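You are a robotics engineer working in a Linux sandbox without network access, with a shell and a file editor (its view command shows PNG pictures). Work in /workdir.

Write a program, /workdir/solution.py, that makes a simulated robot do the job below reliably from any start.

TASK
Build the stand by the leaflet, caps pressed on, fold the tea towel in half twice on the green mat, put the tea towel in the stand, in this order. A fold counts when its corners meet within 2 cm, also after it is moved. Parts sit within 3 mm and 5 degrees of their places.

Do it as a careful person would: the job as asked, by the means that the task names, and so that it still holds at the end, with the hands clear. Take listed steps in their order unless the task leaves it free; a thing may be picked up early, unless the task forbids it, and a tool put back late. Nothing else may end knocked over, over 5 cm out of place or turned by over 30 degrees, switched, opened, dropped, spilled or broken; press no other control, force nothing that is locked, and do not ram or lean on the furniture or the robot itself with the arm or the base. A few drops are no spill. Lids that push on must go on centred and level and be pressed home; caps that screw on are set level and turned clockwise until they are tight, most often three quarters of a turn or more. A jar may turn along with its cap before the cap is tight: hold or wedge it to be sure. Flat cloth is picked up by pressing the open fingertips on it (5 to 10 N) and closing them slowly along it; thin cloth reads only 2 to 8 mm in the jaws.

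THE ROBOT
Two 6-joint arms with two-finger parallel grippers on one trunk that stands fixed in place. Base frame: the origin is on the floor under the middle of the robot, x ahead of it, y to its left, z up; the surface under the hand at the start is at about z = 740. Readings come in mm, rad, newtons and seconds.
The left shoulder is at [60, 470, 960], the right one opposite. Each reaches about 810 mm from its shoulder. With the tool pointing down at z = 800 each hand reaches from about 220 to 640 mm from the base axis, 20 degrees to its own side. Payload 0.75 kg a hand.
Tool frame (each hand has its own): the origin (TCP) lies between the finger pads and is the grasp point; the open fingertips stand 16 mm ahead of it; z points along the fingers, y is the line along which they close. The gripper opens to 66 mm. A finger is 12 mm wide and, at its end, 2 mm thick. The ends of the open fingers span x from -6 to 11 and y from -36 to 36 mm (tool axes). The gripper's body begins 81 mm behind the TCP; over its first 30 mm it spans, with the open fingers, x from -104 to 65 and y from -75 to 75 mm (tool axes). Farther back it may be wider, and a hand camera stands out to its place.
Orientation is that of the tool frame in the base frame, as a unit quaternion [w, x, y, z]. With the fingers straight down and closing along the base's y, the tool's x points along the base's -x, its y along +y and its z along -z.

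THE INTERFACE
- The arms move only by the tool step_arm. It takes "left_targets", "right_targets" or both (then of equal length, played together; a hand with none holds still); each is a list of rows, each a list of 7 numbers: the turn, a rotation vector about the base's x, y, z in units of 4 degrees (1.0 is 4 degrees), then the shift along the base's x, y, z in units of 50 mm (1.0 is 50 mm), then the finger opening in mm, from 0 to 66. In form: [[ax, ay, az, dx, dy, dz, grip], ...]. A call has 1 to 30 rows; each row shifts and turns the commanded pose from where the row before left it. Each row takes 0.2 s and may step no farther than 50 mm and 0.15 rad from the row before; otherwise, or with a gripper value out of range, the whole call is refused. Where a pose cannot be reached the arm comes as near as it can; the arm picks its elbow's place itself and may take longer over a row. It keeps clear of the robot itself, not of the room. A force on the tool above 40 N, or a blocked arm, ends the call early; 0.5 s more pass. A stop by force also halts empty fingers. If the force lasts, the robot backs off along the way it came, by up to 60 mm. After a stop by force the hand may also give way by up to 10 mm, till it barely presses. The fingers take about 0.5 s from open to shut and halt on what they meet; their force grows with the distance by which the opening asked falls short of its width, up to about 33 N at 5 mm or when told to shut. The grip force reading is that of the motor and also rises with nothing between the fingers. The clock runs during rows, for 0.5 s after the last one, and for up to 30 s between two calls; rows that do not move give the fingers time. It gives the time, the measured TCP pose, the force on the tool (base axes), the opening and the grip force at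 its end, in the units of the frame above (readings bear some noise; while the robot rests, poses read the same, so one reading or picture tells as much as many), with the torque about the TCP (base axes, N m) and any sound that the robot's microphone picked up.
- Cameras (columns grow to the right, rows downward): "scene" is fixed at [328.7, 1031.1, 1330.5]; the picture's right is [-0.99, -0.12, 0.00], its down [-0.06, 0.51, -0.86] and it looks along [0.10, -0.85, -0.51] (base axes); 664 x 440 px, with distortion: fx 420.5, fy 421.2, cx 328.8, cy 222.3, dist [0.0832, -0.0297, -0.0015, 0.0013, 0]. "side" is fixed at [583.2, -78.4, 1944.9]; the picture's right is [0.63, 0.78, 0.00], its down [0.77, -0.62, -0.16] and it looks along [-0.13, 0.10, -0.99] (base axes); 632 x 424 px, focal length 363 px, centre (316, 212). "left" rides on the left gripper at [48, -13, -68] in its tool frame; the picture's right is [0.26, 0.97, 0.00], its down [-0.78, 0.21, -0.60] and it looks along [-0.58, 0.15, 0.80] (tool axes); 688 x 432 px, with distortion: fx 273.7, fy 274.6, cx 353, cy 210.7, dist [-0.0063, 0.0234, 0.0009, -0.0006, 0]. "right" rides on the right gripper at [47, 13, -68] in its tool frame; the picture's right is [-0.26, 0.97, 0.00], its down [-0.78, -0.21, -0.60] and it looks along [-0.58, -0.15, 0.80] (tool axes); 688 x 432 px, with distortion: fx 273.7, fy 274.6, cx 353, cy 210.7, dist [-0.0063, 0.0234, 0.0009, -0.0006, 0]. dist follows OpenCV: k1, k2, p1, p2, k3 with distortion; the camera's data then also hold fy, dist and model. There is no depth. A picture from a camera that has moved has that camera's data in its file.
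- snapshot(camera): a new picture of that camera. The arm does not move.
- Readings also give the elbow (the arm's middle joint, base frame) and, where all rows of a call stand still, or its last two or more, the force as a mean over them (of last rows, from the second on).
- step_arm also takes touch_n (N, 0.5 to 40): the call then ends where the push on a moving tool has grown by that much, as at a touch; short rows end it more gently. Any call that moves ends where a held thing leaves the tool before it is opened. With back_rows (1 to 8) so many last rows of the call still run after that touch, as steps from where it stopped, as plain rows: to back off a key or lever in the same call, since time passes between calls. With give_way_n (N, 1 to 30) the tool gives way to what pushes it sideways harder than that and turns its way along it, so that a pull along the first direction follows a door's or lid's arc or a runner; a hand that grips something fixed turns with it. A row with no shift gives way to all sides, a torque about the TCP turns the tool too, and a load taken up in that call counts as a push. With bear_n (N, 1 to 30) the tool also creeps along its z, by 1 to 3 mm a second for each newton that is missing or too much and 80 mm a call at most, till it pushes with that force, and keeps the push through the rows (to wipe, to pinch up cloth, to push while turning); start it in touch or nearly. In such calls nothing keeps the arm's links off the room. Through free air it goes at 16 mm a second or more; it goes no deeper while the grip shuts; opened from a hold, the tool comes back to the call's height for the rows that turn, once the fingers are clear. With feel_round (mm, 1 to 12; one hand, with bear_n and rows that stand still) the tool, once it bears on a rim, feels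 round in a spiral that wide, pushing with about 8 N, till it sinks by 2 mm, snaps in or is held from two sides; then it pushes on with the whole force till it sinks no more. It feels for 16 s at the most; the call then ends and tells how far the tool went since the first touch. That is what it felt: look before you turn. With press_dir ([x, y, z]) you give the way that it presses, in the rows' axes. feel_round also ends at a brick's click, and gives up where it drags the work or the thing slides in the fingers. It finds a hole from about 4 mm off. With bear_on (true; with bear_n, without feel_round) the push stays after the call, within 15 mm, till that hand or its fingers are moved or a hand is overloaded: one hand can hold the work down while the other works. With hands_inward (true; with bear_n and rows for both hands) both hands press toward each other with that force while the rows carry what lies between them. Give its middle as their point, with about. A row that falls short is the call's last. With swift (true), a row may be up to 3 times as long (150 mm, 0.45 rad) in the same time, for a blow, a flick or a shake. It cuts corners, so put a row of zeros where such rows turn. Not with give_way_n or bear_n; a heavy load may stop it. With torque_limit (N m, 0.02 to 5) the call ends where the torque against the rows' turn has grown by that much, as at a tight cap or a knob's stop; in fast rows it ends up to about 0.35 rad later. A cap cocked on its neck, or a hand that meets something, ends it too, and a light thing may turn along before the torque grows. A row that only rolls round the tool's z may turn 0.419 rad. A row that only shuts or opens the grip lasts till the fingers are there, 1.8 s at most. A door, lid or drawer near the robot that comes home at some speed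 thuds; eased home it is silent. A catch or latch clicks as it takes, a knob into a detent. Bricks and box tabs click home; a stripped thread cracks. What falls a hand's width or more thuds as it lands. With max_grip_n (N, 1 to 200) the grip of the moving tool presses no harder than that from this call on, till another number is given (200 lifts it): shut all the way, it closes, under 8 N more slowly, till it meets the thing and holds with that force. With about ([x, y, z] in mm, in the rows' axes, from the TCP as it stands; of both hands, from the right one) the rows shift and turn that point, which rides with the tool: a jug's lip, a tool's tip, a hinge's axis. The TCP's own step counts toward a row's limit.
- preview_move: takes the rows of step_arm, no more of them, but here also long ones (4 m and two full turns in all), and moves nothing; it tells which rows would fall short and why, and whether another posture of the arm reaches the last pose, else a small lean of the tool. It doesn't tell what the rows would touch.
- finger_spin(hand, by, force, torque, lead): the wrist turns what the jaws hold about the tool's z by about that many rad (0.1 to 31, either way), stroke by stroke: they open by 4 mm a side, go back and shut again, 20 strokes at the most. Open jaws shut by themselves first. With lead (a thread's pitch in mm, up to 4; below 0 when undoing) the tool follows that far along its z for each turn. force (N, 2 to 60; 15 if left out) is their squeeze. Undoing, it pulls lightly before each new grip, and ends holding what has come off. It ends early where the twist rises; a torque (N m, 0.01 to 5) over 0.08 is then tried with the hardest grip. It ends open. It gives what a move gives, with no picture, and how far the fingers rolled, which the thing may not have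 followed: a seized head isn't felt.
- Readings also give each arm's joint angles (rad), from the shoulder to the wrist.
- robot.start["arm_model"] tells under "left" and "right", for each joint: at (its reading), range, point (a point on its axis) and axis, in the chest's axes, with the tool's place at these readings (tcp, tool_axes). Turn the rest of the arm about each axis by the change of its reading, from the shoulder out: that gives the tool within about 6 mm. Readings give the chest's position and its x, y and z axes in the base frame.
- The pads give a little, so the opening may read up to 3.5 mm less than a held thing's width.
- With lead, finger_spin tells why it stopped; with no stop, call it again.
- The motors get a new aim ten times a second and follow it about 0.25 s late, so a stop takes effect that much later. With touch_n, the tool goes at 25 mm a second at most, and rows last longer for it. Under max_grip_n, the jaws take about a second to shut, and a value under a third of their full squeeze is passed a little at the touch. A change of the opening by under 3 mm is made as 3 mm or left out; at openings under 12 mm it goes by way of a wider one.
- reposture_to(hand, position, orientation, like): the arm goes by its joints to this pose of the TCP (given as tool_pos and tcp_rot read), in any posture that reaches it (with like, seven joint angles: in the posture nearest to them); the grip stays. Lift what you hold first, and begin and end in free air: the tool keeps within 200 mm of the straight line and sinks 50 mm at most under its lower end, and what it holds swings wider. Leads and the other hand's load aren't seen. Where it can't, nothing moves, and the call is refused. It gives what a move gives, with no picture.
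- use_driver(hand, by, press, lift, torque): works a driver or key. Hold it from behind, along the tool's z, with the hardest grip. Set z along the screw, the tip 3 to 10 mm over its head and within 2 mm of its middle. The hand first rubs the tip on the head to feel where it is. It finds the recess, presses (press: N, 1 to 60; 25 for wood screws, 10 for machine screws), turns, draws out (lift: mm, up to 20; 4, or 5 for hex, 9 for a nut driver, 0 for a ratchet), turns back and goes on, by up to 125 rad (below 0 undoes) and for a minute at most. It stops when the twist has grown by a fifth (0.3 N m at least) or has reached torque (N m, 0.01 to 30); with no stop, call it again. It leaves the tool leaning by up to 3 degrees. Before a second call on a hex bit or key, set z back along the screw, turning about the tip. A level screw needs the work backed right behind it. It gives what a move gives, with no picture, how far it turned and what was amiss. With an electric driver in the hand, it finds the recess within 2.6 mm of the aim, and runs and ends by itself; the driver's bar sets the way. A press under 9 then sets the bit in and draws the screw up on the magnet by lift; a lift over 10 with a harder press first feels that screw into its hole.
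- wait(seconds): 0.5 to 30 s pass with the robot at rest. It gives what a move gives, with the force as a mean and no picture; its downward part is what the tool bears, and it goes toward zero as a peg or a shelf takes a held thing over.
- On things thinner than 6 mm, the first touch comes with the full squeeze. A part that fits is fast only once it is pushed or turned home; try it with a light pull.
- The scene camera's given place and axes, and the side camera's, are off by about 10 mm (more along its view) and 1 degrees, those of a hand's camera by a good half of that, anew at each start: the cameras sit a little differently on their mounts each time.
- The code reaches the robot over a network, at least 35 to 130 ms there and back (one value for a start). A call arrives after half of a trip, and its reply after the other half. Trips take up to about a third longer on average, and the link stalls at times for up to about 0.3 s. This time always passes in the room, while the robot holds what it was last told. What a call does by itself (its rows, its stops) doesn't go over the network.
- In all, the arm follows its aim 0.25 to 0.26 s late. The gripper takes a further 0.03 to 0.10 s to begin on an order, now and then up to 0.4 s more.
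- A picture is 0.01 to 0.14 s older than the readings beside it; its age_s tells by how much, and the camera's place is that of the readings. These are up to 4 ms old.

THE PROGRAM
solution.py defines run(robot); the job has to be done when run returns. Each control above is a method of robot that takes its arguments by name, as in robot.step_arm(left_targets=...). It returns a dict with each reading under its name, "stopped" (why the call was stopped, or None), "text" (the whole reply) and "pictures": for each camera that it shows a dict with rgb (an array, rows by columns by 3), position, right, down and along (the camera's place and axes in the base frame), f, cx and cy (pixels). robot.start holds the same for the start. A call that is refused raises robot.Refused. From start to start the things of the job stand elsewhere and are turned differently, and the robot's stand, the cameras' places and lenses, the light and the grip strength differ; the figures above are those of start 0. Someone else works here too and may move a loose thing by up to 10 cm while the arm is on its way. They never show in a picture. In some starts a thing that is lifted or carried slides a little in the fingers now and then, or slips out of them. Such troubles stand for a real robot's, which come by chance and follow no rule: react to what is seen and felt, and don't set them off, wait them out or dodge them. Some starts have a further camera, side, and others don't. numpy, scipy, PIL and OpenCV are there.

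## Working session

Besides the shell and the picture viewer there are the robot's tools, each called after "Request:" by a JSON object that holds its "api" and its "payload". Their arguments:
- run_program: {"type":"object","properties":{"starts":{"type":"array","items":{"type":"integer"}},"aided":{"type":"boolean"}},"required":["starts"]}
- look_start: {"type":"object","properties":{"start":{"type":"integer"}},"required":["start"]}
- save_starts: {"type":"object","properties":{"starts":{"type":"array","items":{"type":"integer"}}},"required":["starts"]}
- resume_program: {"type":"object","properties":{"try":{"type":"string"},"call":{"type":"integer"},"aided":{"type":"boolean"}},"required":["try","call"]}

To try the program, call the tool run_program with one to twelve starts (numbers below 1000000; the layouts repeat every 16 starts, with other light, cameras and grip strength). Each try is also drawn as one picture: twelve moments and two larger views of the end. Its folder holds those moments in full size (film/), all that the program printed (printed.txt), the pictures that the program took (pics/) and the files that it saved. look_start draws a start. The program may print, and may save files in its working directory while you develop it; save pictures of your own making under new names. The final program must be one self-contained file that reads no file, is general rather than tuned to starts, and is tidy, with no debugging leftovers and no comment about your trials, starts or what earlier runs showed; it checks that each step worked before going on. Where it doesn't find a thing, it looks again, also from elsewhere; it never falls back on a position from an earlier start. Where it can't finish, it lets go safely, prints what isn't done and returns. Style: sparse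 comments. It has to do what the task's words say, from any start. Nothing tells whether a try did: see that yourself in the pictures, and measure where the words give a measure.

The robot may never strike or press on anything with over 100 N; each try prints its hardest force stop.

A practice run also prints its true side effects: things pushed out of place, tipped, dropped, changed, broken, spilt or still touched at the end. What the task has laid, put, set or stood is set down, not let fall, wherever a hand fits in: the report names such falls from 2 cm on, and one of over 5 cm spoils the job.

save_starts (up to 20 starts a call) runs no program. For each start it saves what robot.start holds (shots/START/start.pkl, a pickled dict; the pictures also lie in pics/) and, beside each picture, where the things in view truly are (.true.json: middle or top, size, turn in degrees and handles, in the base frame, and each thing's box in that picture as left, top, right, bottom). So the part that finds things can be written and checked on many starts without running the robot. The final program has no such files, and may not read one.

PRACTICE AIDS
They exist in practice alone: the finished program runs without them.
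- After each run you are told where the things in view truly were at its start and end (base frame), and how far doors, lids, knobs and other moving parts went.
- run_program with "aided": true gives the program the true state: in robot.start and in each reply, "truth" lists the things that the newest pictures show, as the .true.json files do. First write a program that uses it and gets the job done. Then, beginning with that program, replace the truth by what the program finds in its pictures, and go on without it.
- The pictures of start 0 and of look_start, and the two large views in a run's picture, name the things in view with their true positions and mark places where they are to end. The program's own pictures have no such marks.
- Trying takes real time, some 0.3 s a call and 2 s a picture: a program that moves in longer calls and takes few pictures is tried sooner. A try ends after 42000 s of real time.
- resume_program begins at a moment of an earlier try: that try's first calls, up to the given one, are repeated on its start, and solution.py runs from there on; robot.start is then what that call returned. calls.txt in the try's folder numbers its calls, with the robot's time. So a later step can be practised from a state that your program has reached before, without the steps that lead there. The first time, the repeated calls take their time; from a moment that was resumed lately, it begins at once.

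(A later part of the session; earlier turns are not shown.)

```bash
cd /workdir && cat src/g_build.py
```

```text
# ---------------------------------------------------------------- building the stand

MIDDLE = np.array([430.0, 0.0, CLOTH])
ACROSS = rz(np.pi / 2)
LEAFLET = [(LONG, frame([0, -DOWEL_Y, 0])), (LONG, frame([0, DOWEL_Y, 0])),
           (SHORT, frame([DOWEL_X, 0, 11], ACROSS)), (SHORT, frame([-DOWEL_X, 0, 11], ACROSS)),
           (LONG, frame([0, -DOWEL_Y, 22])), (LONG, frame([0, DOWEL_Y, 22])),
           (SHORT, frame([DOWEL_X, 0, 33], ACROSS)), (SHORT, frame([-DOWEL_X, 0, 33], ACROSS)),
           (BOARD, frame([DOWEL_X, 0, 44], ACROSS))]
CAP_SEATS = np.array([[-DOWEL_X, y, SLATS_TOP + CAP_HEIGHT / 2] for y in (-DOWEL_Y, DOWEL_Y)])
CARRY = {'left': TABLE + 50, 'right': BASE + WOOD_TOP + 22}
LEFT_VIEWS = ((300, 420, 5), (410, 330, 5), (520, 430, 5), (640, 350, 12), (750, 400, 25))
RIGHT_VIEWS = ((330, -430, 5), (500, -380, 5))
LEFT_SIDE, RIGHT_SIDE, BOTH_SIDES = ((200, 60), (900, 780)), ((180, -780), (820, -100)), ((180, -780), (900, 780))
PECKS = np.array([[0, 0, 0], [0, 0, 0], [0, 2, 0], [0, -2, 0], [-2, 0, 0], [2, 0, 0]])


def spine(bar, pose):
    return apply(pose, np.linspace(*bar.holes, 40)[2:-2])


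class Builder(Hands):
    """Puts the stand together. The left hand passes the parts to the right one by laying them on the mat."""

    def __init__(self, robot):
        super().__init__(robot)
        self.mat = self.swap = self.stand = self.board = None
        self.slats, self.caps, self.built, self.capped = [], [], [], []
        self.troubled, self.misses = False, 0
        self.trials = []  #dev

    def prepare(self):
        shots = []
        for arm in self.arms:
            self.resync(arm, tool_pose(arm.shoulder + [260, 0, 40], 0))
        for arm in self.arms:
            for pose in calibration_poses(arm, MIDDLE):
                self.move(arm, pose)
                shots.append(self.shoot(arm, 'cal'))
            self.rest(arm)
        if calibrate(self.arms, shots, MIDDLE) > 1:
            raise Trouble('the hand cameras could not be calibrated')
        self.mat = find_mat(shots)
        self.swap = np.array([self.mat[0, 3] - 154, 0.3 * self.mat[1, 3], TABLE])

    def survey(self, arm, views):
        return [self.look(arm, np.array([x, y, TRAY]), 0, 370, 10, tilt, 'survey') for x, y, tilt in views]

    def survey_parts(self):
        """Finds the loose slats and caps; after a trouble they may lie anywhere."""
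        shots, region = self.survey(self.left, LEFT_VIEWS), BOTH_SIDES if self.troubled else LEFT_SIDE
        for arm, views in zip(self.arms, ((), RIGHT_VIEWS)) if self.troubled else ():
            shots += self.survey(arm, [(x, arm.side * 130, 8) for x in (600, 450, 300)] + list(views))
            self.rest(arm)
        fitted = [apply(spot, points) for bar, spot in self.built for points in bar.shape.corners]
        shots = [shot.without(fitted + [seat + points for seat in CAP_SEATS for points in CAP], self.stand) for shot in shots]
        self.slats, self.caps = find_slats(shots, *region), find_caps(shots, *region)
        say('SLATS', *['%s(%d,%d,%d)%.2f' % (bar.name[0], *pose[:3, 3], merit) for bar, pose, merit in self.slats], np.array(self.caps).ravel())  #dev

    def nearer_arm(self, spot):
        return self.left if spot[1] > -20 else self.right

    def survey_stand(self):
        shots = self.survey(self.right, RIGHT_VIEWS)
        pose, reds = find_stand(shots, self.mat, SLAT_HEIGHT * (len(self.built) // 2), *RIGHT_SIDE)
        if reds < 0.3:
            raise Trouble('the base of the stand was not found')
        self.stand = pose
        return shots

    def stand_shape(self):
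        corners = [apply(spot, block) for bar, spot in self.built for block in bar.shape.blocks]
        return stand_shape([(pair.min(0), pair.max(0)) for pair in corners] + [(seat - 11, seat + 11) for seat in self.capped])

    def measure_stand(self, bar=None, held=None):
        """Brings the stand's pose up to date from two close views."""
        for _ in range(2):
            ahead = bearing(self.stand[:, 0])
            shots = [self.look(self.right, apply(self.stand, spot), ahead + turn, 270, 12, tilt, 'stand')
                     for spot, turn, tilt in (([-100, 60, 0], -0.2, 16), ([100, -60, 0], 1.5, 18))]
            if bar:
                shots = [shot.without(bar.shape.corners, shot.tool @ held) for shot in shots]
            shape = self.stand_shape()
            pose = search(shape, self.stand, shots, np.array([6, 6, 0, 0, 0, 2]))
            pose, support = fit(shape, pose, shots, np.array([3, 3, 1, 0.1, 0.1, 1]))
            say('STAND', pose[:3, 3], float(deg(bearing(pose[:, 0]))), support, 'moved', (inverse(self.stand) @ pose)[:3, 3], deg(turn_of(inverse(self.stand) @ pose)))  #dev
            keep('stand', self.calls, pose, len(self.built))  #dev
            if support > 0.6:
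                self.stand = pose
                return shots
            self.survey_stand()
        raise Trouble('the stand was not found')

    def check_stand(self, bar, held):
        """One more look at the stand, with the hand turned as it is for a long slat."""
        shot = self.look(self.right, apply(self.stand, [-100, 60, 0]), bearing(self.stand[:, 0]) - 0.2, 230, 12, 16, 'check')
        shot = shot.without(bar.shape.corners, shot.tool @ held)
        pose, support = fit(self.stand_shape(), self.stand, [shot], np.array([1, 1, 0.1, 0.05, 0.05, 0.3]))
        say('   check', support, (inverse(self.stand) @ pose)[:3, 3])  #dev
        if support < 0.5 or norm((pose - self.stand)[:2, 3]) > 2:
            self.measure_stand(bar, held)
        elif bar is LONG:
            self.stand = pose

    def measure(self, arm, bar, guess):
        """The pose of the bar that lies nearest to guess."""
        for _ in range(3):
            centre, shots = apply(guess, [0, 0, SLAT_HEIGHT]), []
            for distance, tilt in ((190, 9), (250, 20)):
                shots.append(self.look(arm, centre, handy(arm, centre, bearing(guess[:, 1])), distance, tilt=tilt, tag='bar'))
                if bar is BOARD:
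                    found = [find_board(shots[-1], guess)]
                else:
                    found = [slat[1:] for slat in find_slats(shots, centre[:2] - 220, centre[:2] + 220) if slat[0] is bar]
                found = [option for option in found if norm(option[0][:2, 3] - centre[:2]) < 130]
                pose, merit = min(found or [(guess, 0)], key=lambda option: norm(option[0][:2, 3] - centre[:2]))
                say('BAR', bar.name, pose[:3, 3], float(deg(bearing(pose[:, 0]))), float(merit), len(found))  #dev
                if merit > (0.55 if bar is BOARD else 0.7):
                    break
            if merit < 0.45:
                break
            if norm(pose[:2, 3] - centre[:2]) < 20:
                return pose
            guess = pose
        raise Trouble(f'a {bar.name} is not where it was')

    def take(self, arm, bar, pose):
        """Grips a bar in its middle; returns its pose in the hand."""
        tips = apply(pose, [0, 0, SIGN_TOP - 22 if bar is BOARD else 3.5])
        grip = tool_pose(tips + TIP * UP, handy(arm, tips, bearing(pose[:, 0])))
        grip = leaned(arm, grip, tips, margin=0.03)
        grip = raised(grip, 6 * np.abs(grip[2, :2]).sum())
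        width = self.grasp(arm, grip, 22 if bar is BOARD else 32)
        say('TAKE', arm.name, bar.name, width, (inverse(arm.pose) @ pose)[:3, 3], deg(np.arcsin(grip[2, :2])))  #dev
        if abs(width - (7 if bar is BOARD else 17)) > 2.5:
            self.let_go(arm)
            raise Trouble(f'the {arm.name} hand missed a {bar.name}')
        return squared(inverse(arm.pose) @ pose)

    def put(self, arm, held, pose, height, *by_way_of):
        """Sets the held thing down at pose, carrying it at the given height."""
        tool = pose @ inverse(held)
        self.travel(arm, *by_way_of, raised(tool, height - pose[2, 3]), raised(tool, 20), height=height + (tool - pose)[2, 3])
        self.lower(arm, tool)
        self.let_go(arm)

    def lay_on_swap(self, arm, held):
        pose = frame(self.swap, rz(np.sign(held[0, 0]) * arm.side * np.pi / 2))
        self.put(arm, held, pose, CARRY[arm.name])
        return pose

    def park_board(self):
        """Takes the price board out between the dowels to a bare spot of the table."""
        arm, shots = self.right, self.survey_stand()
        pose = self.measure(arm, BOARD, self.stand @ frame(axes=ACROSS) if self.board is None else self.board)
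        footprint = [[x, y, 0] for x in range(-120, 121, 10) for y in (-20, 0, 20)]
        spots = [raised(self.stand @ frame([x, y, 0]), TABLE - BASE) for x, y in ((0, -190), (40, -190), (80, -190), (0, -170))]
        spot = max(spots, key=lambda spot: min(share_of(WOOD, apply(spot, footprint), shots), 0.95))
        held = self.take(arm, BOARD, pose)
        spot = spot if held[0, 0] < 0 else spot @ HALF_TURN
        between = np.abs(apply(inverse(self.stand) @ pose, BOARD.holes)[:, 0]).max() < 70
        height = BASE + 12 if between else CARRY[arm.name]
        gate = at_height(spots[0][:3, 3], height + held[2, 3])
        try:
            self.put(arm, held, spot, height, *(frame(gate, tool[:3, :3]) for tool in (arm.goal, spot @ inverse(held))))
        finally:
            level = BASE if apply(inverse(self.stand), arm.goal[:3, 3])[1] > -113 else TABLE
            self.board = frame(at_height(arm.goal[:3, 3], level), rz(bearing((arm.goal @ held)[:, 0])))
        self.measure_stand()

    def bring_near(self, arm, bar, pose):
        """Rakes a slat that lies beyond a good grip toward the robot with the shut fingers, as far as the table is bare."""
        centre, heading = pose[:3, 3], arm.natural_heading(pose[:3, 3])
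        ahead = toward(heading + wrap(bearing(pose[:, 1]) - heading, np.pi))
        shot = self.look(arm, centre - 125 * ahead, heading, 260, 4, 4, 'lane')
        lanes = [spine(bar, shifted(pose, -step * ahead - SLAT_HEIGHT * UP)) for step in range(25, 130, 5)]
        by = -max(10 + 5 * np.cumprod([share_of(WOOD, lane, [shot]) > 0.9 for lane in lanes]).sum(), 25) * ahead
        points = [centre + 16 * ahead + 3 * UP + share * by for share in (0, 0.3, 0.6, 1)]
        hook = [tip_pose(point, heading, least_pitch(arm, point, heading, 0.08, 45)) for point in points]
        self.travel(arm, raised(hook[0], 45), raised(hook[0], 18), opening=0)
        self.settle(arm, within=2)
        self.move_together({arm: hook[:1]}, speed=30, push={arm: -2 * UP})
        say('DRAG', centre, by, apply(arm.pose, TIP * UP) - apply(arm.goal, TIP * UP), arm.force); self.shoot(arm, 'rake')  #dev
        self.move_together({arm: hook[1:]}, speed=40, push={arm: -2 * UP})
        self.move(arm, raised(shifted(hook[-1], 6 * ahead), 50), speed=100)
        self.jaws(arm, OPEN)
        return shifted(pose, by)

    def pass_slat(self, bar):
        """Lays a slat of that kind where the right hand takes it: a stray one first, else the nearest."""
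        if not any(slat[0] is bar for slat in self.slats):
            self.survey_parts()
        ranks = {k: (merit < 0.75, pose[1, 3] > 130, norm(pose[:2, 3] - self.left.shoulder[:2]))
                 for k, (kind, pose, merit) in enumerate(self.slats) if kind is bar}
        if not ranks:
            raise Trouble(f'no {bar.name} was found')
        pose = self.slats.pop(min(ranks, key=ranks.get))[1]
        if norm(pose[:2, 3] - self.swap[:2]) < 30:
            return pose
        arm = self.nearer_arm(pose[:3, 3])
        pose = self.measure(arm, bar, pose)
        for _ in range(3):
            grip = leaned(arm, tool_pose(pose[:3, 3] + TIP * UP, bearing(pose[:, 0])), pose[:3, 3], margin=0.03)
            if abs(grip[2, 1]) < np.sin(rad(13)):
                break
            pose = self.measure(arm, bar, self.bring_near(arm, bar, pose))
        pose = self.lay_on_swap(arm, self.take(arm, bar, pose))
        self.rest(arm)
        return pose

    def take_to_mount(self, bar, guess):
        """The right hand takes a bar; returns its exact pose in the hand and a picture of it there."""
        arm = self.right
        pose = self.measure(arm, bar, guess)
        if pose[:3, 0] @ guess[:3, 0] < 0:
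            pose = pose @ HALF_TURN
        held = self.take(arm, bar, pose)
        shot = self.shoot(arm, 'ref')
        pose, support = fit(bar.shape, shot.tool @ held, [shot], np.array([0.01, 1, 0.1, 0.1, 0.1, 0.5]))
        held = inverse(shot.tool) @ pose
        say('HELD', held[:3, 3], float(deg(wrap(bearing(held[:, 0]), np.pi))), deg(held[2, :2]), support)  #dev
        if support < 0.3 and bar is not BOARD:
            raise Trouble(f'a {bar.name} does not lie in the hand as it should')
        return held, shot

    def wiggle(self, arm, held, depth, bias):
        """Sinks by depth while the ends of the held bar wander, so that each hole passes over its dowel."""
        start, rows = arm.goal, []
        for k in range(1, 41):
            wrist = frame(-HAND * UP, spin(held[:3, 1] * rad(0.65) * np.sin(np.pi * k / 10))) @ frame(HAND * UP)
            swing = held @ frame(axes=rz(rad(1.3) * np.sin(np.pi * k / 4))) @ inverse(held)
            rows.append(arm.reading_for(raised(start, -depth * k / 40) @ wrist @ swing) + bias)
        arm.goal = raised(start, -depth)
        return self.send({arm: rows})

    def mount(self, bar, spot, held, before):
        """Threads the held bar on its dowels, the taller one first, and lowers it; False if it is still in the hand."""
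        arm, ends = self.right, bar.holes * [1, 1, 0]
        tool = self.stand @ spot @ inverse(held)
        if bar is not BOARD and tool[:3, 0] @ toward(handy(arm, tool[:3, 3], heading_of(tool))) > 0:
            spot = spot @ HALF_TURN
        tops = np.where(apply(spot, ends)[:, 0] > 0, WOOD_TOP, RED_TOP)

        def pivot(tag):
            return pivot_in_hand(before, self.shoot(arm, tag), bar, held)

        def heights(angle):
            return apply(inverse(self.stand) @ arm.pose @ pivoted(held, angle), ends)[:, 2]

        self.check_stand(bar, held)
        place = self.stand @ shifted(spot, PECKS[self.misses % len(PECKS)])
        aim = raised(place, tops.max() - spot[2, 3]) @ inverse(held)
        self.travel(arm, raised(aim, 20), height=aim[2, 3] + 20)
        bias, (angle, slid) = self.home_in(arm, raised(aim, 6), within=0.55), pivot('hover')
        seat = raised(arm.goal, (place @ inverse(held) - arm.goal)[2, 3])
        at = (apply(inverse(self.stand) @ arm.pose @ held, ends) - apply(spot, ends))[:, :2].ravel()  #dev
        if slid:
            say('SLID')  #dev
            self.move(arm, raised(aim, 30))
            return False
        for top in np.unique(tops)[::-1]:
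            stopped = self.wiggle(arm, held, heights(angle)[tops == top].max() - top + 6, bias)
            if not stopped and heights(angle).min() > top - 4.5 and bar is not LONG:
                self.press(arm, [6, 10], aim[2, 3] - 4)
            angle, _ = pivot('engaged')
            say('PECK', bar.name, self.misses, heights(angle) - tops, float(deg(angle)), at, (apply(inverse(self.stand) @ arm.pose @ held, ends) - apply(spot, ends))[:, :2].ravel(), arm.force)  #dev
            if stopped or heights(angle)[tops == top].max() > top - 2:
                self.misses += 1
                self.move(arm, raised(arm.goal, aim[2, 3] + 35 - arm.goal[2, 3]), speed=60)
                if arm.force[2] > -5.5 or abs(pivot('lifted')[0]) < rad(6):
                    return False
                self.move(arm, raised(aim, -6), speed=60)
                break
        else:
            self.sink(arm, [raised(seat, -2)], bias, 3.0)
            if heights(angle).mean() > spot[2, 3] + 2:
                self.press(arm, [6, 10], seat[2, 3] + 1)
        say('SEAT', heights(0) - spot[2, 3], arm.force, (inverse(self.stand @ spot) @ arm.pose @ held)[:3, 3])  #dev
        seated = heights(0).mean() < spot[2, 3] + 4
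        if bar is BOARD and not seated:
            self.misses += 1
            self.move(arm, raised(arm.goal, aim[2, 3] + 35 - arm.goal[2, 3]), speed=60)
            return False
        self.let_go(arm)
        if not seated:
            raise Trouble(f'a {bar.name} sticks on its dowels')
        return True

    def add(self, count):
        """Puts on the part that the leaflet has after so many others."""
        bar, spot = LEAFLET[count]
        if len(self.built) == count:
            self.misses = 0
            guess = self.board if bar is BOARD else self.pass_slat(bar)
            for _ in range(10):
                held, before = self.take_to_mount(bar, guess)
                if self.mount(bar, spot, held, before):
                    break
                if bar is BOARD:
                    self.put(self.right, held, self.right.taken @ held, CARRY['right'])
                else:
                    guess = self.lay_on_swap(self.right, held)
                self.measure_stand()
            else:
                raise Trouble(f'a {bar.name} does not go on its dowels')
            self.built.append((bar, spot))
        shots = self.measure_stand()
        share = share_of(bar.colour, spine(bar, self.stand @ spot), shots)
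        _, support = fit(bar.shape, self.stand @ spot, shots, np.array([1, 1, 1, 0.1, 0.1, 0.3]))
        say('BUILT', len(self.built), float(share), float(support), 'call', self.calls)  #dev
        if support + 0.3 * share < 0.58:
            self.built.pop()
            raise Trouble(f'a {bar.name} is not in its place')

    def measure_cap(self, arm, spot):
        for _ in range(3):
            heading = arm.natural_heading(spot)
            shots = [self.look(arm, spot, heading, 160, 14, 12, 'cap')]
            found = find_caps(shots, spot[:2] - 130, spot[:2] + 130)
            if not found:
                break
            aimed, spot = spot, min(found, key=lambda cap: norm(cap - spot))
            if norm(aimed - spot) < 25:
                shots.append(self.look(arm, spot, heading - arm.side * 0.5, 190, 14, 38, 'cap'))
                pose, overlap = cap_pose(shots, spot)
                say('CAP', pose[:3, 3], pose[:3, 2], overlap)  #dev
                if overlap > 0.8:
                    return pose
        raise Trouble('a cap is not where it was')

    def take_cap(self, arm, pose, grip):
        width = self.grasp(arm, grip, 38)
        say('TAKE cap', width, (inverse(arm.pose) @ pose)[:3, 3], deg(np.arcsin(grip[2, :2])))  #dev
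        if not 19 < width < 25:
            self.let_go(arm)
            raise Trouble(f'the {arm.name} hand missed a cap')
        held = inverse(arm.pose) @ pose
        held[1, 3] = 0
        return held

    def take_upright_cap(self, arm, pose):
        tips = pose[:3, 3] - 4.5 * UP
        grip = leaned(arm, tool_pose(tips + TIP * UP, arm.natural_heading(tips)), pose[:3, 3] + 3 * UP, margin=0.01)
        return self.take_cap(arm, frame(pose[:3, 3], rz(heading_of(grip))), grip)

    def put_cap(self, arm, held, tool):
        """Sets the held cap down at the place of tool, with the hand turned that way; it rights itself from a small tilt."""
        axes, heading = (tool @ held)[:3, :3], arm.natural_heading(arm.goal[:3, 3])
        place = frame(tool[:3, 3] - (np.concatenate(CAP) @ axes[2]).min() * UP, axes)
        nearer = arm.shoulder + min(norm((arm.goal[:3, 3] - arm.shoulder)[:2]), 500) * toward(heading)
        self.put(arm, held, place, CARRY[arm.name] + 5, tool_pose(at_height(nearer, CARRY[arm.name] + 20), heading))
        return place[:3, 3]

    def turn_cap(self, arm, pose):
        """Takes a cap that is not upright with the hand leaning one way and sets it down leaning the other."""
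        centre, head = pose[:3, 3], pose[:3, 2]
        heading = bearing(head) if head[2] > -0.9 else arm.natural_heading(centre)
        way = np.sign(toward(heading) @ toward(handy(arm, centre, heading)))
        grip = tool_pose(centre, handy(arm, centre, heading), -way * rad(33))
        held = self.take_cap(arm, pose, leaned(arm, shifted(grip, -9 * grip[:3, 2]), centre, margin=0.03))
        return self.put_cap(arm, held, tool_pose(self.swap + [0, arm.side * 100 * (way < 0), 0], -arm.side * np.pi / 2, way * rad(35)))

    def pass_cap(self):
        """Stands a cap where the right hand takes it."""
        if not self.caps:
            self.survey_parts()
        if not self.caps:
            raise Trouble('no cap was found')
        self.caps.sort(key=lambda spot: norm(spot - self.swap))
        spot = self.caps.pop(0)
        arm = self.nearer_arm(spot)
        for _ in range(4):
            pose = self.measure_cap(arm, spot)
            if pose[2, 2] > 0.9:
                break
            spot = self.turn_cap(arm, pose)
        else:
            raise Trouble('a cap does not stand upright')
        spot = pose[:3, 3]
        if norm((spot - self.swap)[:2]) > 35:
            held = self.take_upright_cap(arm, pose)
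            spot = self.put_cap(arm, held, tool_pose(self.swap, arm.natural_heading(self.swap), min(np.arccos(-held[2, 2]), rad(22))))
        self.rest(arm)
        return spot

    def over_dowel(self, seat, held):
        """The tool's pose in which the held cap stands on top of that seat's dowel."""
        arm = self.right
        for again in (False, True):
            if again:
                self.measure_stand()
            top = apply(self.stand, at_height(seat, RED_TOP))
            heading = arm.natural_heading(top)
            shot = self.look(arm, top, heading, 125, 14, 10, 'stub')
            stub, overlap = match(STUB, frame(top), [shot], [red_near(shot, top - 5 * UP, 12)], [2, 2, 0, 0])
            if overlap > 0.7:
                break
        cap = shot.tool @ held
        seen, covers = match(CAP, cap, [shot], [red_near(shot, cap[:3, 3], 15)], [1, 1, 0, 0])
        say('STUB', stub[:3, 3] - top, overlap, 'in hand', (inverse(cap) @ seen)[:3, 3], covers)  #dev
        if overlap < 0.7 or covers < 0.75 or norm((seen - cap)[:3, 3]) > 4:
            raise Trouble('a cap or its dowel is not where it was')
        return frame(stub[:3, 3] + CAP_HEIGHT / 2 * UP, rz(heading - arm.side * CAMERA_TURN)) @ inverse(seen) @ shot.tool

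    def set_cap(self, seat):
        """Fetches a cap and feels it onto its dowel. It is only let go once it has sunk."""
        arm = self.right
        held = self.take_upright_cap(arm, self.measure_cap(arm, self.pass_cap()))
        for _ in range(3):
            aim = self.over_dowel(seat, held)
            aim = shifted(aim, self.trials.pop(0) if self.trials else np.zeros(3))  #dev
            self.move(arm, raised(aim, 22))
            bias = self.home_in(arm, raised(aim, 5), within=0.5)
            self.sink(arm, [raised(arm.goal, -4)], bias, 1.0)
            say('   touch', (arm.pose - aim)[:3, 3], arm.force); t = self.clock  #dev
            felt = self.send({arm: [arm.aim] * 3}, bear_n=8, feel_round=4, press_dir=[0, 0, -1])
            say('CAPSUNK', self.clock - t, (arm.pose - aim)[:3, 3], arm.opening, felt)  #dev
            if arm.pose[2, 3] < aim[2, 3] - 3.5 or self.snaps > len(self.capped):
                self.let_go(arm)
                return
            self.move(arm, raised(arm.goal, 30), speed=60)
        raise Trouble('a cap does not go on its dowel')

    def cap_on(self, seat):
        """The middle of the cap on that seat's dowel, if there is one."""
        try:
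            centre = self.measure_cap(self.right, apply(self.stand, seat))[:3, 3]
        except Trouble:
            return None
        say('CAPPED', centre - apply(self.stand, seat))  #dev
        return centre if norm(centre - apply(self.stand, seat)) < 18 else None

    def add_cap(self, seat):
        """Each cap snaps once as it goes home."""
        arm = self.right
        if not self.troubled or self.cap_on(seat) is None:
            self.set_cap(seat)
        if self.cap_on(seat) is None:
            raise Trouble('a cap did not stay on its dowel')
        if self.snaps == len(self.capped):
            head = apply(self.stand, seat + CAP_HEIGHT / 2 * UP)
            above = tool_pose(head + (TIP + 3) * UP, arm.natural_heading(head))
            self.travel(arm, raised(above, 40), raised(above, 14), opening=0)
            self.settle(arm, within=1.5, tries=3)
            self.follow({arm: [above]}, speed=30)
            self.press(arm, [5, 8, 12, 16, 20, 25, 30] if self.snaps == len(self.capped) else [], 0)
            say('PROUD', apply(inverse(self.stand) @ arm.pose, TIP * UP)[2] - SLATS_TOP - CAP_HEIGHT)  #dev
            self.move(arm, raised(arm.pose, 40), speed=60)
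            self.jaws(arm, OPEN)
        if self.snaps == len(self.capped):
            raise Trouble('a cap is not home')
        self.capped.append(seat)
        self.measure_stand()
```

```bash
cd /workdir && cat src/h_towel.py
```

```text
# ---------------------------------------------------------------- the towel

P = dict(aside=12, ahead=18, roll=15, outside=6, taut=7, scoop2=64, hem2=45, reach=275, low=9, across2=8, roll2=0,  #dev
         lanes=((0, -100, 10), (-20, -85, 7), (20, -85, 7)), force2=10, twist=12, bite=21, rub={2: 2.0, 4: 3.5}, stop=3, switch=28, ups=(6, 9, 11), aim2=4,  #dev
         stops=((-15, 110, 90, 0), (-25, 20, 90, 0.18), (-15, -55, 85, 0.55), (35, -80, 65, 0.82), (78, -72, 42, 1), (82, -56, 8, 1)))  #dev
PINCH = 48.0
STAND_BOX = [list(itertools.product(np.linspace(-146, 146, 9), (-116, 116), (-12, 0)))]
BUILT_BOX = [list(itertools.product(np.linspace(-146, 146, 9), (-116, 116), (-12, WOOD_TOP)))]
HALF_WIDTH = 68.0


def over(arm, point, heading, pitch=0.0, roll=0.0):
    """The fingertips at point, the hand leaning as far as its reach asks for."""
    point = np.asarray(point, float)
    pose = frame(point, spin(toward(heading) * roll)) @ tip_pose(np.zeros(3), heading, pitch)
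    return leaned(arm, pose, point, 0.12)


def tips(arm):
    return apply(arm.pose, TIP * UP)


class Folder(Builder):
    """Folds the towel and lays it in the stand."""

    def cloth(self, shots):
        box = BUILT_BOX if self.built else STAND_BOX
        return ClothView([shot.without(box, self.stand) for shot in shots], self.mat)

    def look_over_mat(self):
        shots = []
        for arm in self.arms:
            spots = [np.array([x, self.mat[1, 3] + arm.side * 160, CLOTH]) for x in (310, 460, 600)]
            shots += [self.look(arm, spot, 0, 340, 12, 8, 'towel') for spot in spots]
            self.rest(arm)
        return self.cloth(shots)

    def lane(self):
        """The y at which the open towel lies on the mat, clear of the stand."""
        return max(self.mat[1, 3] + np.clip(-self.mat[1, 3], -15, 15), apply(self.stand, STAND_BOX[0])[:, 1].max() + 225)

    def square_towel(self, ahead):
        """Slides the open towel until it lies square, so far ahead of the mat's middle; returns its pose."""
        for attempt in range(3):
            towel, share = self.look_over_mat().whole(TOWEL)
            home = frame([self.mat[0, 3] + ahead, self.lane(), CLOTH])
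            say('TOWEL', towel[:3, 3], float(deg(bearing(towel[:, 0]))), float(share), 'home', home[:3, 3]); peek(self, 'towel')  #dev
            if share < 0.4:
                raise Trouble('the towel does not lie open')
            spots = {arm: np.array([np.clip((home - towel)[0, 3], -60, 45), arm.side * 145, 0]) for arm in self.arms}
            if attempt == 2 or max(norm(apply(home, spot) - apply(towel, spot)) for spot in spots.values()) < 16:
                return towel
            self.slide([towel, shifted(towel, max(22 - self.gap_to_base(towel), 0) * self.stand[:3, 1]), home], spots)

    def gap_to_base(self, towel):
        return apply(inverse(self.stand) @ towel, [[x, -TOWEL[1], 0] for x in (-TOWEL[0], TOWEL[0])])[:, 1].min() - 113

    def hold_down(self, arm, pose, force):
        self.travel(arm, raised(pose, 70), raised(pose, 21), height=CLOTH + 80)
        self.move(arm, pose, speed=30)
        self.move_together({arm: [pose] * 3}, speed=0, push={arm: -force * UP})

    def clear_base(self):
        """Parks the price board. A towel that reaches onto the base may cling to it, and is held down meanwhile."""
        self.survey_stand()
        towel = self.free_towel()
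        if self.gap_to_base(towel) < 5:
            spot = apply(towel, [10, 60, 0])
            self.hold_down(self.left, over(self.left, spot, self.left.natural_heading(spot), rad(10)), 12)
        self.park_board()
        peek(self, 'parked')  #dev
        self.move(self.left, raised(self.left.pose, 15), speed=60)
        self.free_hands()

    def free_towel(self):
        """Frees the far corners; returns the towel's pose."""
        for _ in range(3):
            view = self.look_over_mat()
            towel, _ = view.whole(TOWEL)
            peek(self, 'towel')  #dev
            if not any(self.free_corner(arm, view, towel) for arm in self.arms):
                return towel
        raise Trouble('a corner of the towel is caught')

    def free_corner(self, arm, view, towel):
        """Pulls the far corner on the arm's side out from under the leaflet or the tray; returns whether it had to."""
        corner = towel @ frame([TOWEL[0], arm.side * TOWEL[1], 0])
        beyond, beside = view.covered(corner, arm.side)
        say('   covered', arm.side, beyond, beside)  #dev
        if beside < 22:
            return False
        if beyond > beside:
            self.pry(arm, corner @ frame([-30, -arm.side * 20, 0]))
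        x, way = (-60, [-40, 0, 0]) if beyond > beside else (70, [0, -arm.side * 75, 0])
        self.slide([towel, towel, towel @ frame(way)], {hand: np.array([x, hand.side * 160, 0]) for hand in self.arms}, 6)
        return True

    def pry(self, arm, spot):
        """Spreads the fingers: one draws the cloth at spot back along its x, the other keeps what is beyond from following."""
        point, out, widths = spot[:3, 3], spot[:3, 0], np.linspace(12, OPEN, 15)
        upright = tip_pose(np.zeros(3), handy(arm, point, bearing(spot[:, 1])))
        pose = leaned(arm, frame(point, spin(-rad(12) * spot[:3, 1])) @ upright, point, 0.2)
        apart, push = pose[:3, 1] * np.sign(pose[:3, 1] @ out), {arm: -6 * UP}
        poses = [shifted(pose, width / 2 * apart - max(width - 34, 0) * out) for width in widths]
        self.travel(arm, shifted(poses[0], -100 * pose[:3, 2]), raised(poses[0], 14), opening=widths[0])
        self.settle(arm, within=2)
        self.move(arm, poses[0], speed=30)
        self.move_together({arm: poses[:1] * 2}, speed=0, push=push)
        say('PRY', tips(arm) - apply(arm.goal, TIP * UP), float(deg(np.arccos(-pose[2, 2])))); self.shoot(arm, 'pry')  #dev
        self.move_together({arm: poses[1:]}, speed=0, grips={arm: OPEN}, push=push)
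        say('PRY', tips(arm) - apply(arm.goal, TIP * UP)); self.shoot(arm, 'pry')  #dev
        self.move(arm, shifted(arm.pose, -20 * pose[:3, 2]), shifted(poses[-1], -100 * pose[:3, 2]), speed=80)
        self.rest(arm)

    def pinch_corner(self, arm, towel):
        """Pinches up the far corner on the arm's side; returns the hand's pitch and how far the corner is ahead of it."""
        guess = towel @ frame([TOWEL[0], arm.side * TOWEL[1], 0])
        for distance, reach in ((210, 40), (280, 70)):
            shot = self.look(arm, apply(guess, [-25, -arm.side * 25, 0]), 0, distance, 13, 12, 'corner')
            corner, share = self.cloth([shot]).corner(guess, arm.side, (50, 50), reach)
            say('CORNER', arm.name, corner[:3, 3], float(deg(bearing(corner[:, 0]))), float(share))  #dev
            if share > 0.6:
                break
        if share < 0.4:
            raise Trouble('a corner of the towel is not where it was')
        heading, inward = bearing(corner[:, 0]), -arm.side * corner[:3, 1]
        end = apply(corner, [-P['ahead'], 0, 0]) + (P['aside'] + PINCH) * inward
        pitch, ahead = least_pitch(arm, end - 8 * corner[:3, 0], heading), (corner[:3, 3] - end) @ towel[:3, 0]
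        end -= 10 * pitch * corner[:3, 0]
        start = end - (PINCH / 2 - 1) * inward
        self.travel(arm, tip_pose(start + 70 * UP, heading, pitch), tip_pose(start + 9 * UP, heading, pitch), opening=PINCH)
        self.settle(arm, within=2)
        self.move(arm, tip_pose(start - 6 * UP, heading, pitch), speed=30)
        self.move_together({arm: [tip_pose(end - 6 * UP, heading, pitch)]}, speed=12, pressing=True, grips={arm: 0})
        self.jaws(arm, 0, 2)
        say('PINCH', arm.name, float(deg(pitch)), arm.opening, arm.force, (arm.pose - arm.goal)[:3, 3])  #dev
        self.move(arm, tip_pose(end + 14 * UP, heading, pitch), speed=60)
        if arm.opening < 1:
            raise Trouble(f'the {arm.name} hand missed the towel')
        return pitch, ahead

    def far_corners(self, edge, legs, reach, tag):
        """The corners at both ends of a far edge as each hand sees them from where it is, and how well."""
        found = [self.cloth([self.shoot(arm, tag)]).corner(edge @ frame([0, arm.side * TOWEL[1], 0]), arm.side, legs, reach, 6)
                 for arm in self.arms]
        corners, shares = np.array([corner[:3, 3] for corner, _ in found]), np.array([share for _, share in found])
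        c = peek(self, tag); say('FAR', tag, corners[:, :2].ravel(), shares, *([] if c is None else ['lower', (corners - c[[0, 1]])[:, :2].ravel(), 'top', (corners - c[[3, 2]])[:, :2].ravel()]))  #dev
        return corners, shares

    def fold_lengthwise(self):
        """Lifts the towel by its far corners, lays half of it toward the robot and the other half back over it."""
        towel = self.square_towel(-42)
        holds = {arm: self.pinch_corner(arm, towel) for arm in self.arms}
        span, length = norm((self.left.goal - self.right.goal)[:2, 3]), 2 * TOWEL[0] - P['ahead']
        edge = frame([self.mat[0, 3] - 12, self.lane() - 10, CLOTH])

        def both(*stops):
            """Each stop: where the held edge is, from where it is to end, its height and the added pitch and roll."""
            return {arm: [over(arm, apply(edge, [x - ahead, arm.side * span / 2, height]), bearing(edge[:, 0]),
                               min(pitch + rad(lean), rad(38)), arm.side * rad(roll)) for x, height, lean, roll in stops]
                    for arm, (pitch, ahead) in holds.items()}

        lift = both((95, length, 35, 0))
        self.move_together({arm: [shifted(arm.goal, [-40, 0, 120])] + lift[arm] for arm in self.arms}, speed=120)
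        for _ in range(8):
            span += 8
            self.move_together(both((95, length, 35, 0)))
            reached = (tips(self.left) - tips(self.right))[1]
            if span - reached > 4:
                break
        span = reached
        say('span', span, self.left.opening, self.right.opening); peek(self, 'hang')  #dev
        self.move_together(both((75, length - 70, 30, 0), (-20, 145, 15, 0), (-104, 140, 5, 0)), speed=80)
        edge = shifted(edge, [-8, 10, 0])
        stops = (-80, 80, 25, 0), (-35, 44, 35, 0)
        for look in range(4):
            self.move_together(both(*stops), speed=80)
            expected = apply(edge, [[0, TOWEL[1], 0], [0, -TOWEL[1], 0]])
            corners, shares = self.far_corners(edge, (16, 30), 16 if look and shares.min() > 0.45 else 40, 'edge')
            corners = np.where(shares[:, None] > 0.45, corners, expected + 6 * edge[:3, 0])
            edge = frame(corners.mean(0), rz(bearing(corners[0] - corners[1]) - np.pi / 2))
            if look and shares.min() > 0.45:
                break
            stops = (-10, 28, 28, 0),
        self.strip = edge @ frame([-HALF_WIDTH, 0, 0])
        edge = edge @ frame([-1.5, 14, 0], rz(rad(-1.9)))
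        self.move_together(both((0, 24, 5, P['roll']), (1, 8, 0, P['roll'] / 2)), speed=60)
        self.move_together(both((1, -2, 0, 0)), speed=30)
        span += 64
        self.move_together(both((1, -2, 0, 0)), speed=20, pressing=True, grips=dict.fromkeys(self.arms, PINCH))
        say('released', edge[:2, 3], float(deg(bearing(edge[:, 0]))), *[(arm.pose - arm.goal)[:3, 3] for arm in self.arms])  #dev
        self.move_together({arm: [raised(arm.pose, 15), leaned(arm, raised(arm.goal, 130))] for arm in self.arms}, speed=80)
        peek(self, 'laid1')  #dev
        for arm in self.arms: self.look(arm, apply(edge, [-10, arm.side * 185, 0]), -0.3 * arm.side, 140, 14, 8, 'near1')  #dev
        self.free_hands()

    def slide(self, stops, spots, force=4.0):
        """Presses the fingertips on spots of the towel, {arm: spot}, and takes it, taut, through three level poses."""
        start, between, end = stops

        def poses(height, stretch, *places):
            return {arm: [over(arm, apply(place, spot + [0, arm.side * stretch, height]), 0) for place in places]
                    for arm, spot in spots.items()}

        for arm in spots:
            self.travel(arm, *poses(45, 0, start)[arm], *poses(14, 0, start)[arm], opening=0)
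        self.move_together(poses(2, 0, start), speed=30)
        self.move_together(poses(2, P['taut'], start, *[blend(between, end, share) for share in np.linspace(0, 1, 5)]),
                           speed=50, push=dict.fromkeys(spots, -force * UP))
        say('   slide', *[tips(arm) - apply(end, spot) for arm, spot in spots.items()], float(norm(tips(self.left) - tips(self.right))))  #dev
        for arm in spots:
            arm.goal = arm.pose
        self.move_together({arm: [raised(arm.pose, 15), leaned(arm, raised(arm.pose, 70))] for arm in spots}, speed=80)
        for arm in spots:
            arm.grip = OPEN
            self.rest(arm)

    def measure_end(self, arm, guess, half=HALF_WIDTH):
        """The end of the folded towel near guess, with x pointing out of it, and half its width."""
        for _ in range(2):
            spot = apply(guess, [-15, 0, 0])
            view = self.cloth([self.look(arm, spot, arm.natural_heading(spot), 280, 14, 12, 'end')])
            found = [view.corner(guess @ frame([0, side * half, 0]), side, (45, 45), 45, 18) for side in (1, -1)]
            (first, second), share = (corner[:3, 3] for corner, _ in found), min(share for _, share in found)
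            say('END', arm.name, first, second, float(norm(first - second)), float(deg(bearing(first - second))) - 90, float(share)); peek(self, 'end')  #dev
            if share > 0.5 and abs(norm(first - second) / 2 - half) < 12:
                return frame((first + second) / 2, rz(bearing(first - second) - np.pi / 2)), norm(first - second) / 2
            guess = frame((first + second) / 2, guess[:3, :3])
        raise Trouble('an end of the towel is not where it was')

    def scoop(self, arm, edge):
        """Gathers both layers at an edge, whose x points into the cloth.

        One finger pins them while the other pushes them up into a ridge; the jaws shut on that just off the mat.
        """
        opening, half_shut = P['scoop2'], P['switch']
        inward, pin = edge[:3, 0], apply(edge, [opening - P['outside'], 0, 0])
        heading = handy(arm, pin, bearing(edge[:, 1]))
        pitch, push = max(least_pitch(arm, spot, heading) for spot in (pin, edge[:3, 3])), {arm: -P['force2'] * UP}
        poses = [frame(pin, spin(np.cross(inward, UP) * rad(3.2 - 2.4 * width / opening))) @ tip_pose(-width / 2 * inward, heading, pitch)
                 for width in np.linspace(opening, half_shut, 14)]
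        self.travel(arm, raised(poses[0], 50), raised(poses[0], 14), opening=opening)
        self.settle(arm, within=2)
        self.move(arm, poses[0], speed=30)
        self.move_together({arm: poses[:1] * 3}, speed=0, push=push)
        say('PRESSED', tips(arm) - apply(arm.goal, TIP * UP), 'tilt', float(deg(arm.pose[2, 1]) * np.sign(arm.pose[:3, 1] @ inward)))  #dev
        self.move_together({arm: poses[1:]}, speed=0, grips={arm: half_shut}, push=push)
        for height in P['ups']:
            # The ridge's top can wedge at the upper end of the pads.
            self.move_together({arm: [tip_pose(pin - 9 * inward + height * UP, heading, pitch)] * 4}, speed=0, grips={arm: 18})
            self.move_together({arm: [shifted(arm.goal, step * inward) for step in np.linspace(1.5, 9, 6)]}, speed=0, grips={arm: 0})
            width = self.jaws(arm, 0, 2)
            say('SCOOP', float(height), np.r_[arm.opening, arm.force, tips(arm) - apply(arm.goal, TIP * UP)]); peek(self, 'scooped')  #dev
            if width < 6:
                break
        self.move(arm, raised(arm.goal, 10), speed=60)
        if arm.opening < 1:
            raise Trouble(f'the {arm.name} hand missed the towel')

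    def fold_across(self):
        """The right hand lays the right end on the left one, which the left hand watches."""
        arm, hem = self.right, P['hem2']
        near, half = self.measure_end(arm, self.strip @ frame([0, -TOWEL[1], 0], rz(-np.pi / 2)))
        near = near @ HALF_TURN
        self.scoop(arm, near @ frame([0, -P['across2'], 0]))
        far = near @ frame([P['reach'], 0, 0])

        def path(*stops):
            """Each stop: where the held end is from the far one, its height and the hand's roll."""
            return [over(arm, apply(far, [x - hem, -P['aim2'], height]), bearing(far[:, 0]) - np.pi / 2, 0, rad(roll))
                    for x, height, roll in stops]

        self.move(arm, *path((-225, 60, 0), (-265, 110, 0), (-235, 120, 0), (-180, 140, 0), (-130, 120, 10)), speed=80)
        far, half = self.measure_end(self.left, far)
        with contextlib.suppress(Trouble):
            self.even_out(far @ frame([0, -half, 0], rz(-np.pi / 2)), 2)
            far, half = self.measure_end(self.left, far)
        say('FAR', apply(inverse(near), far[:3, 3]), float(deg(bearing(far[:, 0]) - bearing(near[:, 0]))), arm.opening)  #dev
        watch(self, self.left, apply(far, [-25, -10, 15]), bearing(-far[:, 0]) + 0.2, 250, 45)  #dev
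        roll, low = P['roll2'], P['low']
        self.move(arm, *path((-60, 80, 0), (-25, 45, roll), (-6, 24, roll), (0, 14, roll)), speed=60)
        self.settle(arm, within=2, tries=3)
        peek(self, 'low')  #dev
        self.move(arm, *path((0, low, roll)), speed=30)
        rise = OPEN / 2 * abs(arm.goal[2, 1])
        self.move_together({arm: [raised(arm.goal, rise)]}, speed=4, grips={arm: OPEN})
        self.jaws(arm, OPEN, 2)
        peek(self, 'opened')  #dev
        self.move(arm, shifted(arm.pose, -15 * arm.pose[:3, 2]), leaned(arm, shifted(arm.goal, -70 * arm.goal[:3, 2])), speed=60)
        peek(self, 'left')  #dev
        self.folded = far @ frame([-FOLDED[1], 0, 0], rz(-np.pi / 2))

    def smooth(self):
        """The right hand holds the fold down while the left one strokes the hem flat."""
        far = self.folded @ frame([0, FOLDED[1], 0], ACROSS)
        heading = bearing(far[:, 0])
        self.watcher = None  #dev
        pin = over(self.right, apply(far, [-171, 0, 5.7]), heading - np.pi / 2, 0, rad(25))
        self.right.grip = 8
        self.hold_down(self.right, pin, 8)
        for y, start, height in P['lanes']:
            poses = [tip_pose(apply(far, [x, y, z]), heading + np.pi, rad(35))
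                     for x, z in ((-20, 60), (start, 55), (start, height + 4), (start + 15, height), (-8, height), (-8, 55))]
            self.move(self.left, *poses[:3])
            self.settle(self.left, within=2, tries=3)
            self.move(self.left, *poses[3:5], speed=40)
            say('STROKE', tips(self.left) - apply(self.left.goal, TIP * UP), tips(self.right) - apply(self.right.goal, TIP * UP))  #dev
            self.move(self.left, poses[5])
            peek(self, 'combed')  #dev
        self.move(self.left, shifted(self.left.goal, [0, 80, 60]))
        self.move(self.right, raised(self.right.pose, 15), raised(pin, 66), speed=60)
        watch(self, self.left, apply(far, [-25, -10, 15]), bearing(-far[:, 0]) + 0.2, 250, 45); peek(self, 'done'); self.watcher = None  #dev
        self.rest(self.right)

    def match_corners(self):
        self.even_out(self.folded @ frame([*FOLDED, 0]), 4)
        watch(self, self.left, apply(self.folded, [10, 75, 15]), -np.pi / 2 + 0.2, 250, 45); peek(self, 'jogged'); self.watcher = None  #dev
        self.rest(self.left)

    def even_out(self, corner, layers):
        """Brings the top layer up to the end of those under it, at the far corner of the left end."""
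        arm, axes = self.left, corner[:3, :3]
        for attempt in range(4):
            view = self.cloth([self.look(arm, apply(corner, [-15, -10, 0]), 0, 230, 16, 4, 'open')])
            corner, share = view.corner(corner, 1, (50, 30), 40)
            corner = frame(corner[:3, 3], axes)
            end, short = view.shortfall(corner)
            say('OPEN', layers, corner[:2, 3], float(share), 'short', float(short)); peek(self, f'jog{layers}')  #dev
            if share < 0.35 or short > 40:
                raise Trouble('the layers of the towel do not lie on each other')
            if short < 6 or attempt == 3:
                break
            self.jog(arm, corner @ frame([-18, end, 0]), short, P['rub'][layers])

    def jog(self, arm, end, travel, thickness):
        """One finger stands on the mat as a stop beyond the end, along its y, and the other rubs the top layer toward it."""
        stop, heading, push = apply(end, [0, P['stop'], -1]), bearing(end[:, 0]), {arm: -8 * UP}
        widths = np.linspace(travel + 19, 16, 9)
        for pitch in rad(np.arange(0, 36, 2.5)):
            poses = [frame(stop, spin(-end[:3, 0] * thickness / (width + 2))) @ tip_pose(-width / 2 * end[:3, 1], heading, pitch)
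                     for width in widths]
            if arm.margin(poses[0]) > 0.08:
                break
        self.travel(arm, raised(poses[0], 50), raised(poses[0], 18), opening=widths[0])
        self.settle(arm, within=1.5)
        self.move(arm, poses[0], speed=30)
        self.move_together({arm: poses[:1] * 3}, speed=0, push=push)
        self.move_together({arm: poses[1:] + poses[-1:]}, speed=0, grips={arm: widths[-1]}, push=push)
        say('JOG', tips(arm) - apply(arm.goal, TIP * UP), float(deg(pitch)), arm.opening); self.shoot(arm, 'jog')  #dev
        self.move_together({arm: [raised(arm.pose, 15), raised(arm.pose, 60)]}, speed=40, grips={arm: 40})

    def find_folded(self):
        """Brings the folded towel's pose up to date: x points to its open side and y to its open end."""
        shots = [self.look(self.right, self.folded[:3, 3] + [x, 0, 0], 0.3, 340, 12, 8, 'folded') for x in (-70, 70)]
        pose, share = self.cloth(shots).whole(FOLDED)
        say('FOLDED', pose[:3, 3], float(deg(bearing(pose[:, 0]))), float(share), 'moved', (inverse(self.folded) @ pose)[:2, 3])  #dev
        if share < 0.4:
            raise Trouble('the folded towel was not found')
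        self.folded = pose if pose[:3, 0] @ self.folded[:3, 0] > 0 else pose @ HALF_TURN

    def steer(self, arm, end):
        """Presses the open fingertips on the folded towel and takes it to another level pose."""
        start, spot = self.folded, [-20, -35, 4]
        turn = wrap(bearing(end[:, 0]) - bearing(start[:, 0]))
        heading = arm.natural_heading(apply(start, spot)) - 0.2
        stops = [(apply(blend(start, end, share), spot), heading + 1.12 * share * turn) for share in np.linspace(0, 1, 5)]
        pitch = max(rad(10), *(least_pitch(arm, *stop) for stop in stops))
        poses, push = [tip_pose(*stop, pitch) for stop in stops], {arm: -P['twist'] * UP}
        self.travel(arm, raised(poses[0], 70), raised(poses[0], 16), opening=OPEN)
        self.move(arm, poses[0], speed=30)
        self.move_together({arm: poses[:1] * 2}, speed=0, push=push)
        self.folded = end
        self.move_together({arm: poses[1:]}, speed=60, push=push)
        for _ in range(2):
            short = at_height((poses[-1] - arm.pose)[:3, 3], 0)
            say('   steer', short)  #dev
            if 3 < norm(short) < 25:
                self.move_together({arm: [shifted(arm.goal, 0.8 * short)]}, speed=30, push=push)
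        arm.goal = arm.pose
        self.move(arm, raised(arm.pose, 15), leaned(arm, raised(arm.pose, 120)), speed=80)

    def take_closed_corner(self, arm):
        """Sweeps the corner where both folds meet together from its two sides."""
        corner = self.folded @ frame([*-FOLDED, 0]) @ HALF_TURN
        shot = self.look(arm, apply(corner, [-25, -25, 0]), bearing(corner[:, 0]) + 0.8, 230, 13, 12, 'closed')
        corner, share = self.cloth([shot]).corner(corner, 1, (90, 70), 40, 18)
        say('CLOSED', corner[:3, 3], float(deg(bearing(-corner[:, 0]))), float(share), 'moved', apply(inverse(self.folded), corner[:3, 3])[:2] + FOLDED)  #dev
        if share < 0.35:
            raise Trouble('the closed corner of the towel is not where it was')
        corner = corner @ frame(axes=rz(np.pi / 4))
        pose, push = tip_pose(apply(corner, [-P['bite'], 0, 0]), bearing(corner[:, 0])), {arm: -8 * UP}
        self.travel(arm, raised(pose, 50), raised(pose, 18), opening=OPEN)
        self.settle(arm, within=1.5)
        self.move(arm, raised(pose, 2), speed=30)
        self.move_together({arm: [pose] * 3}, speed=0, push=push)
        self.move_together({arm: [pose] * 27}, speed=0, grips={arm: 0}, push=push)
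        self.jaws(arm, 0, 2)
        say('SCOOP3', np.r_[arm.opening, arm.force, tips(arm) - apply(arm.goal, TIP * UP)]); peek(self, 'stow')  #dev
        self.move(arm, raised(pose, 15), speed=60)
        if arm.opening < 1:
            raise Trouble(f'the {arm.name} hand missed the towel')
        self.move(arm, shifted(pose, 11 * corner[:3, 0] + 80 * UP), speed=60)

    def stow(self):
        """Draws the towel by its closed corner over the left wall and round into the far right corner of the stand."""
        self.measure_stand()
        arm, ahead = self.right, bearing(self.stand[:, 0])
        way = np.pi / 2 + 0.7 * max(ahead, 0)
        self.find_folded()
        self.steer(arm, frame(at_height(apply(self.stand, [-5, DOWEL_Y, 0]) + 190 * toward(way), CLOTH), rz(way - rad(55))))
        peek(self, 'steered')  #dev
        self.take_closed_corner(arm)
        first = heading_of(arm.goal)
        turn = wrap(ahead - np.pi / 4 - first)
        watch(self, self.left, apply(self.stand, [-10, 130, 20]), -1.2, 400, 45)  #dev
        self.move(arm, *[tip_pose(apply(self.stand, stop), first + share * turn, rad(5)) for *stop, share in P['stops']], speed=60)
        peek(self, 'stow')  #dev
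        self.move_together({arm: [raised(arm.goal, 1)] * 8}, speed=0, grips={arm: 50})
        self.move(arm, raised(arm.goal, 110), speed=80)
        peek(self, 'stowed'); self.watcher = None; self.rest(self.left)  #dev

    def tidy(self):
        """Slides the towel in the stand until its open side is clear of the wall."""
        arm, place = self.right, self.stand @ frame([4, -10, 1], ACROSS)
        for attempt in range(3):
            shots = [self.look(arm, self.stand[:3, 3], bearing(self.stand[:, 0]) + turn, 330, 16, 8, 'stowed') for turn in (1.3, -0.2)]
            self.folded, share = find_towel_in(self.stand, shots)
            corners = apply(inverse(self.stand) @ self.folded, [[FOLDED[0], side * FOLDED[1], 0] for side in (-1, 1)])
            say('INSIDE', (inverse(self.stand) @ self.folded)[:2, 3], float(deg(bearing((inverse(self.stand) @ self.folded)[:, 0]))), float(share), corners[:, :2].ravel()); peek(self, 'tidy')  #dev
            if share < 0.3:
                raise Trouble('the towel does not lie in the stand')
            if (np.abs(corners[:, :2]) < [112, 69 + 8 * attempt]).all():
                self.rest(arm)
                return
            self.steer(arm, place)
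        raise Trouble('the towel does not lie clear of the walls')
```

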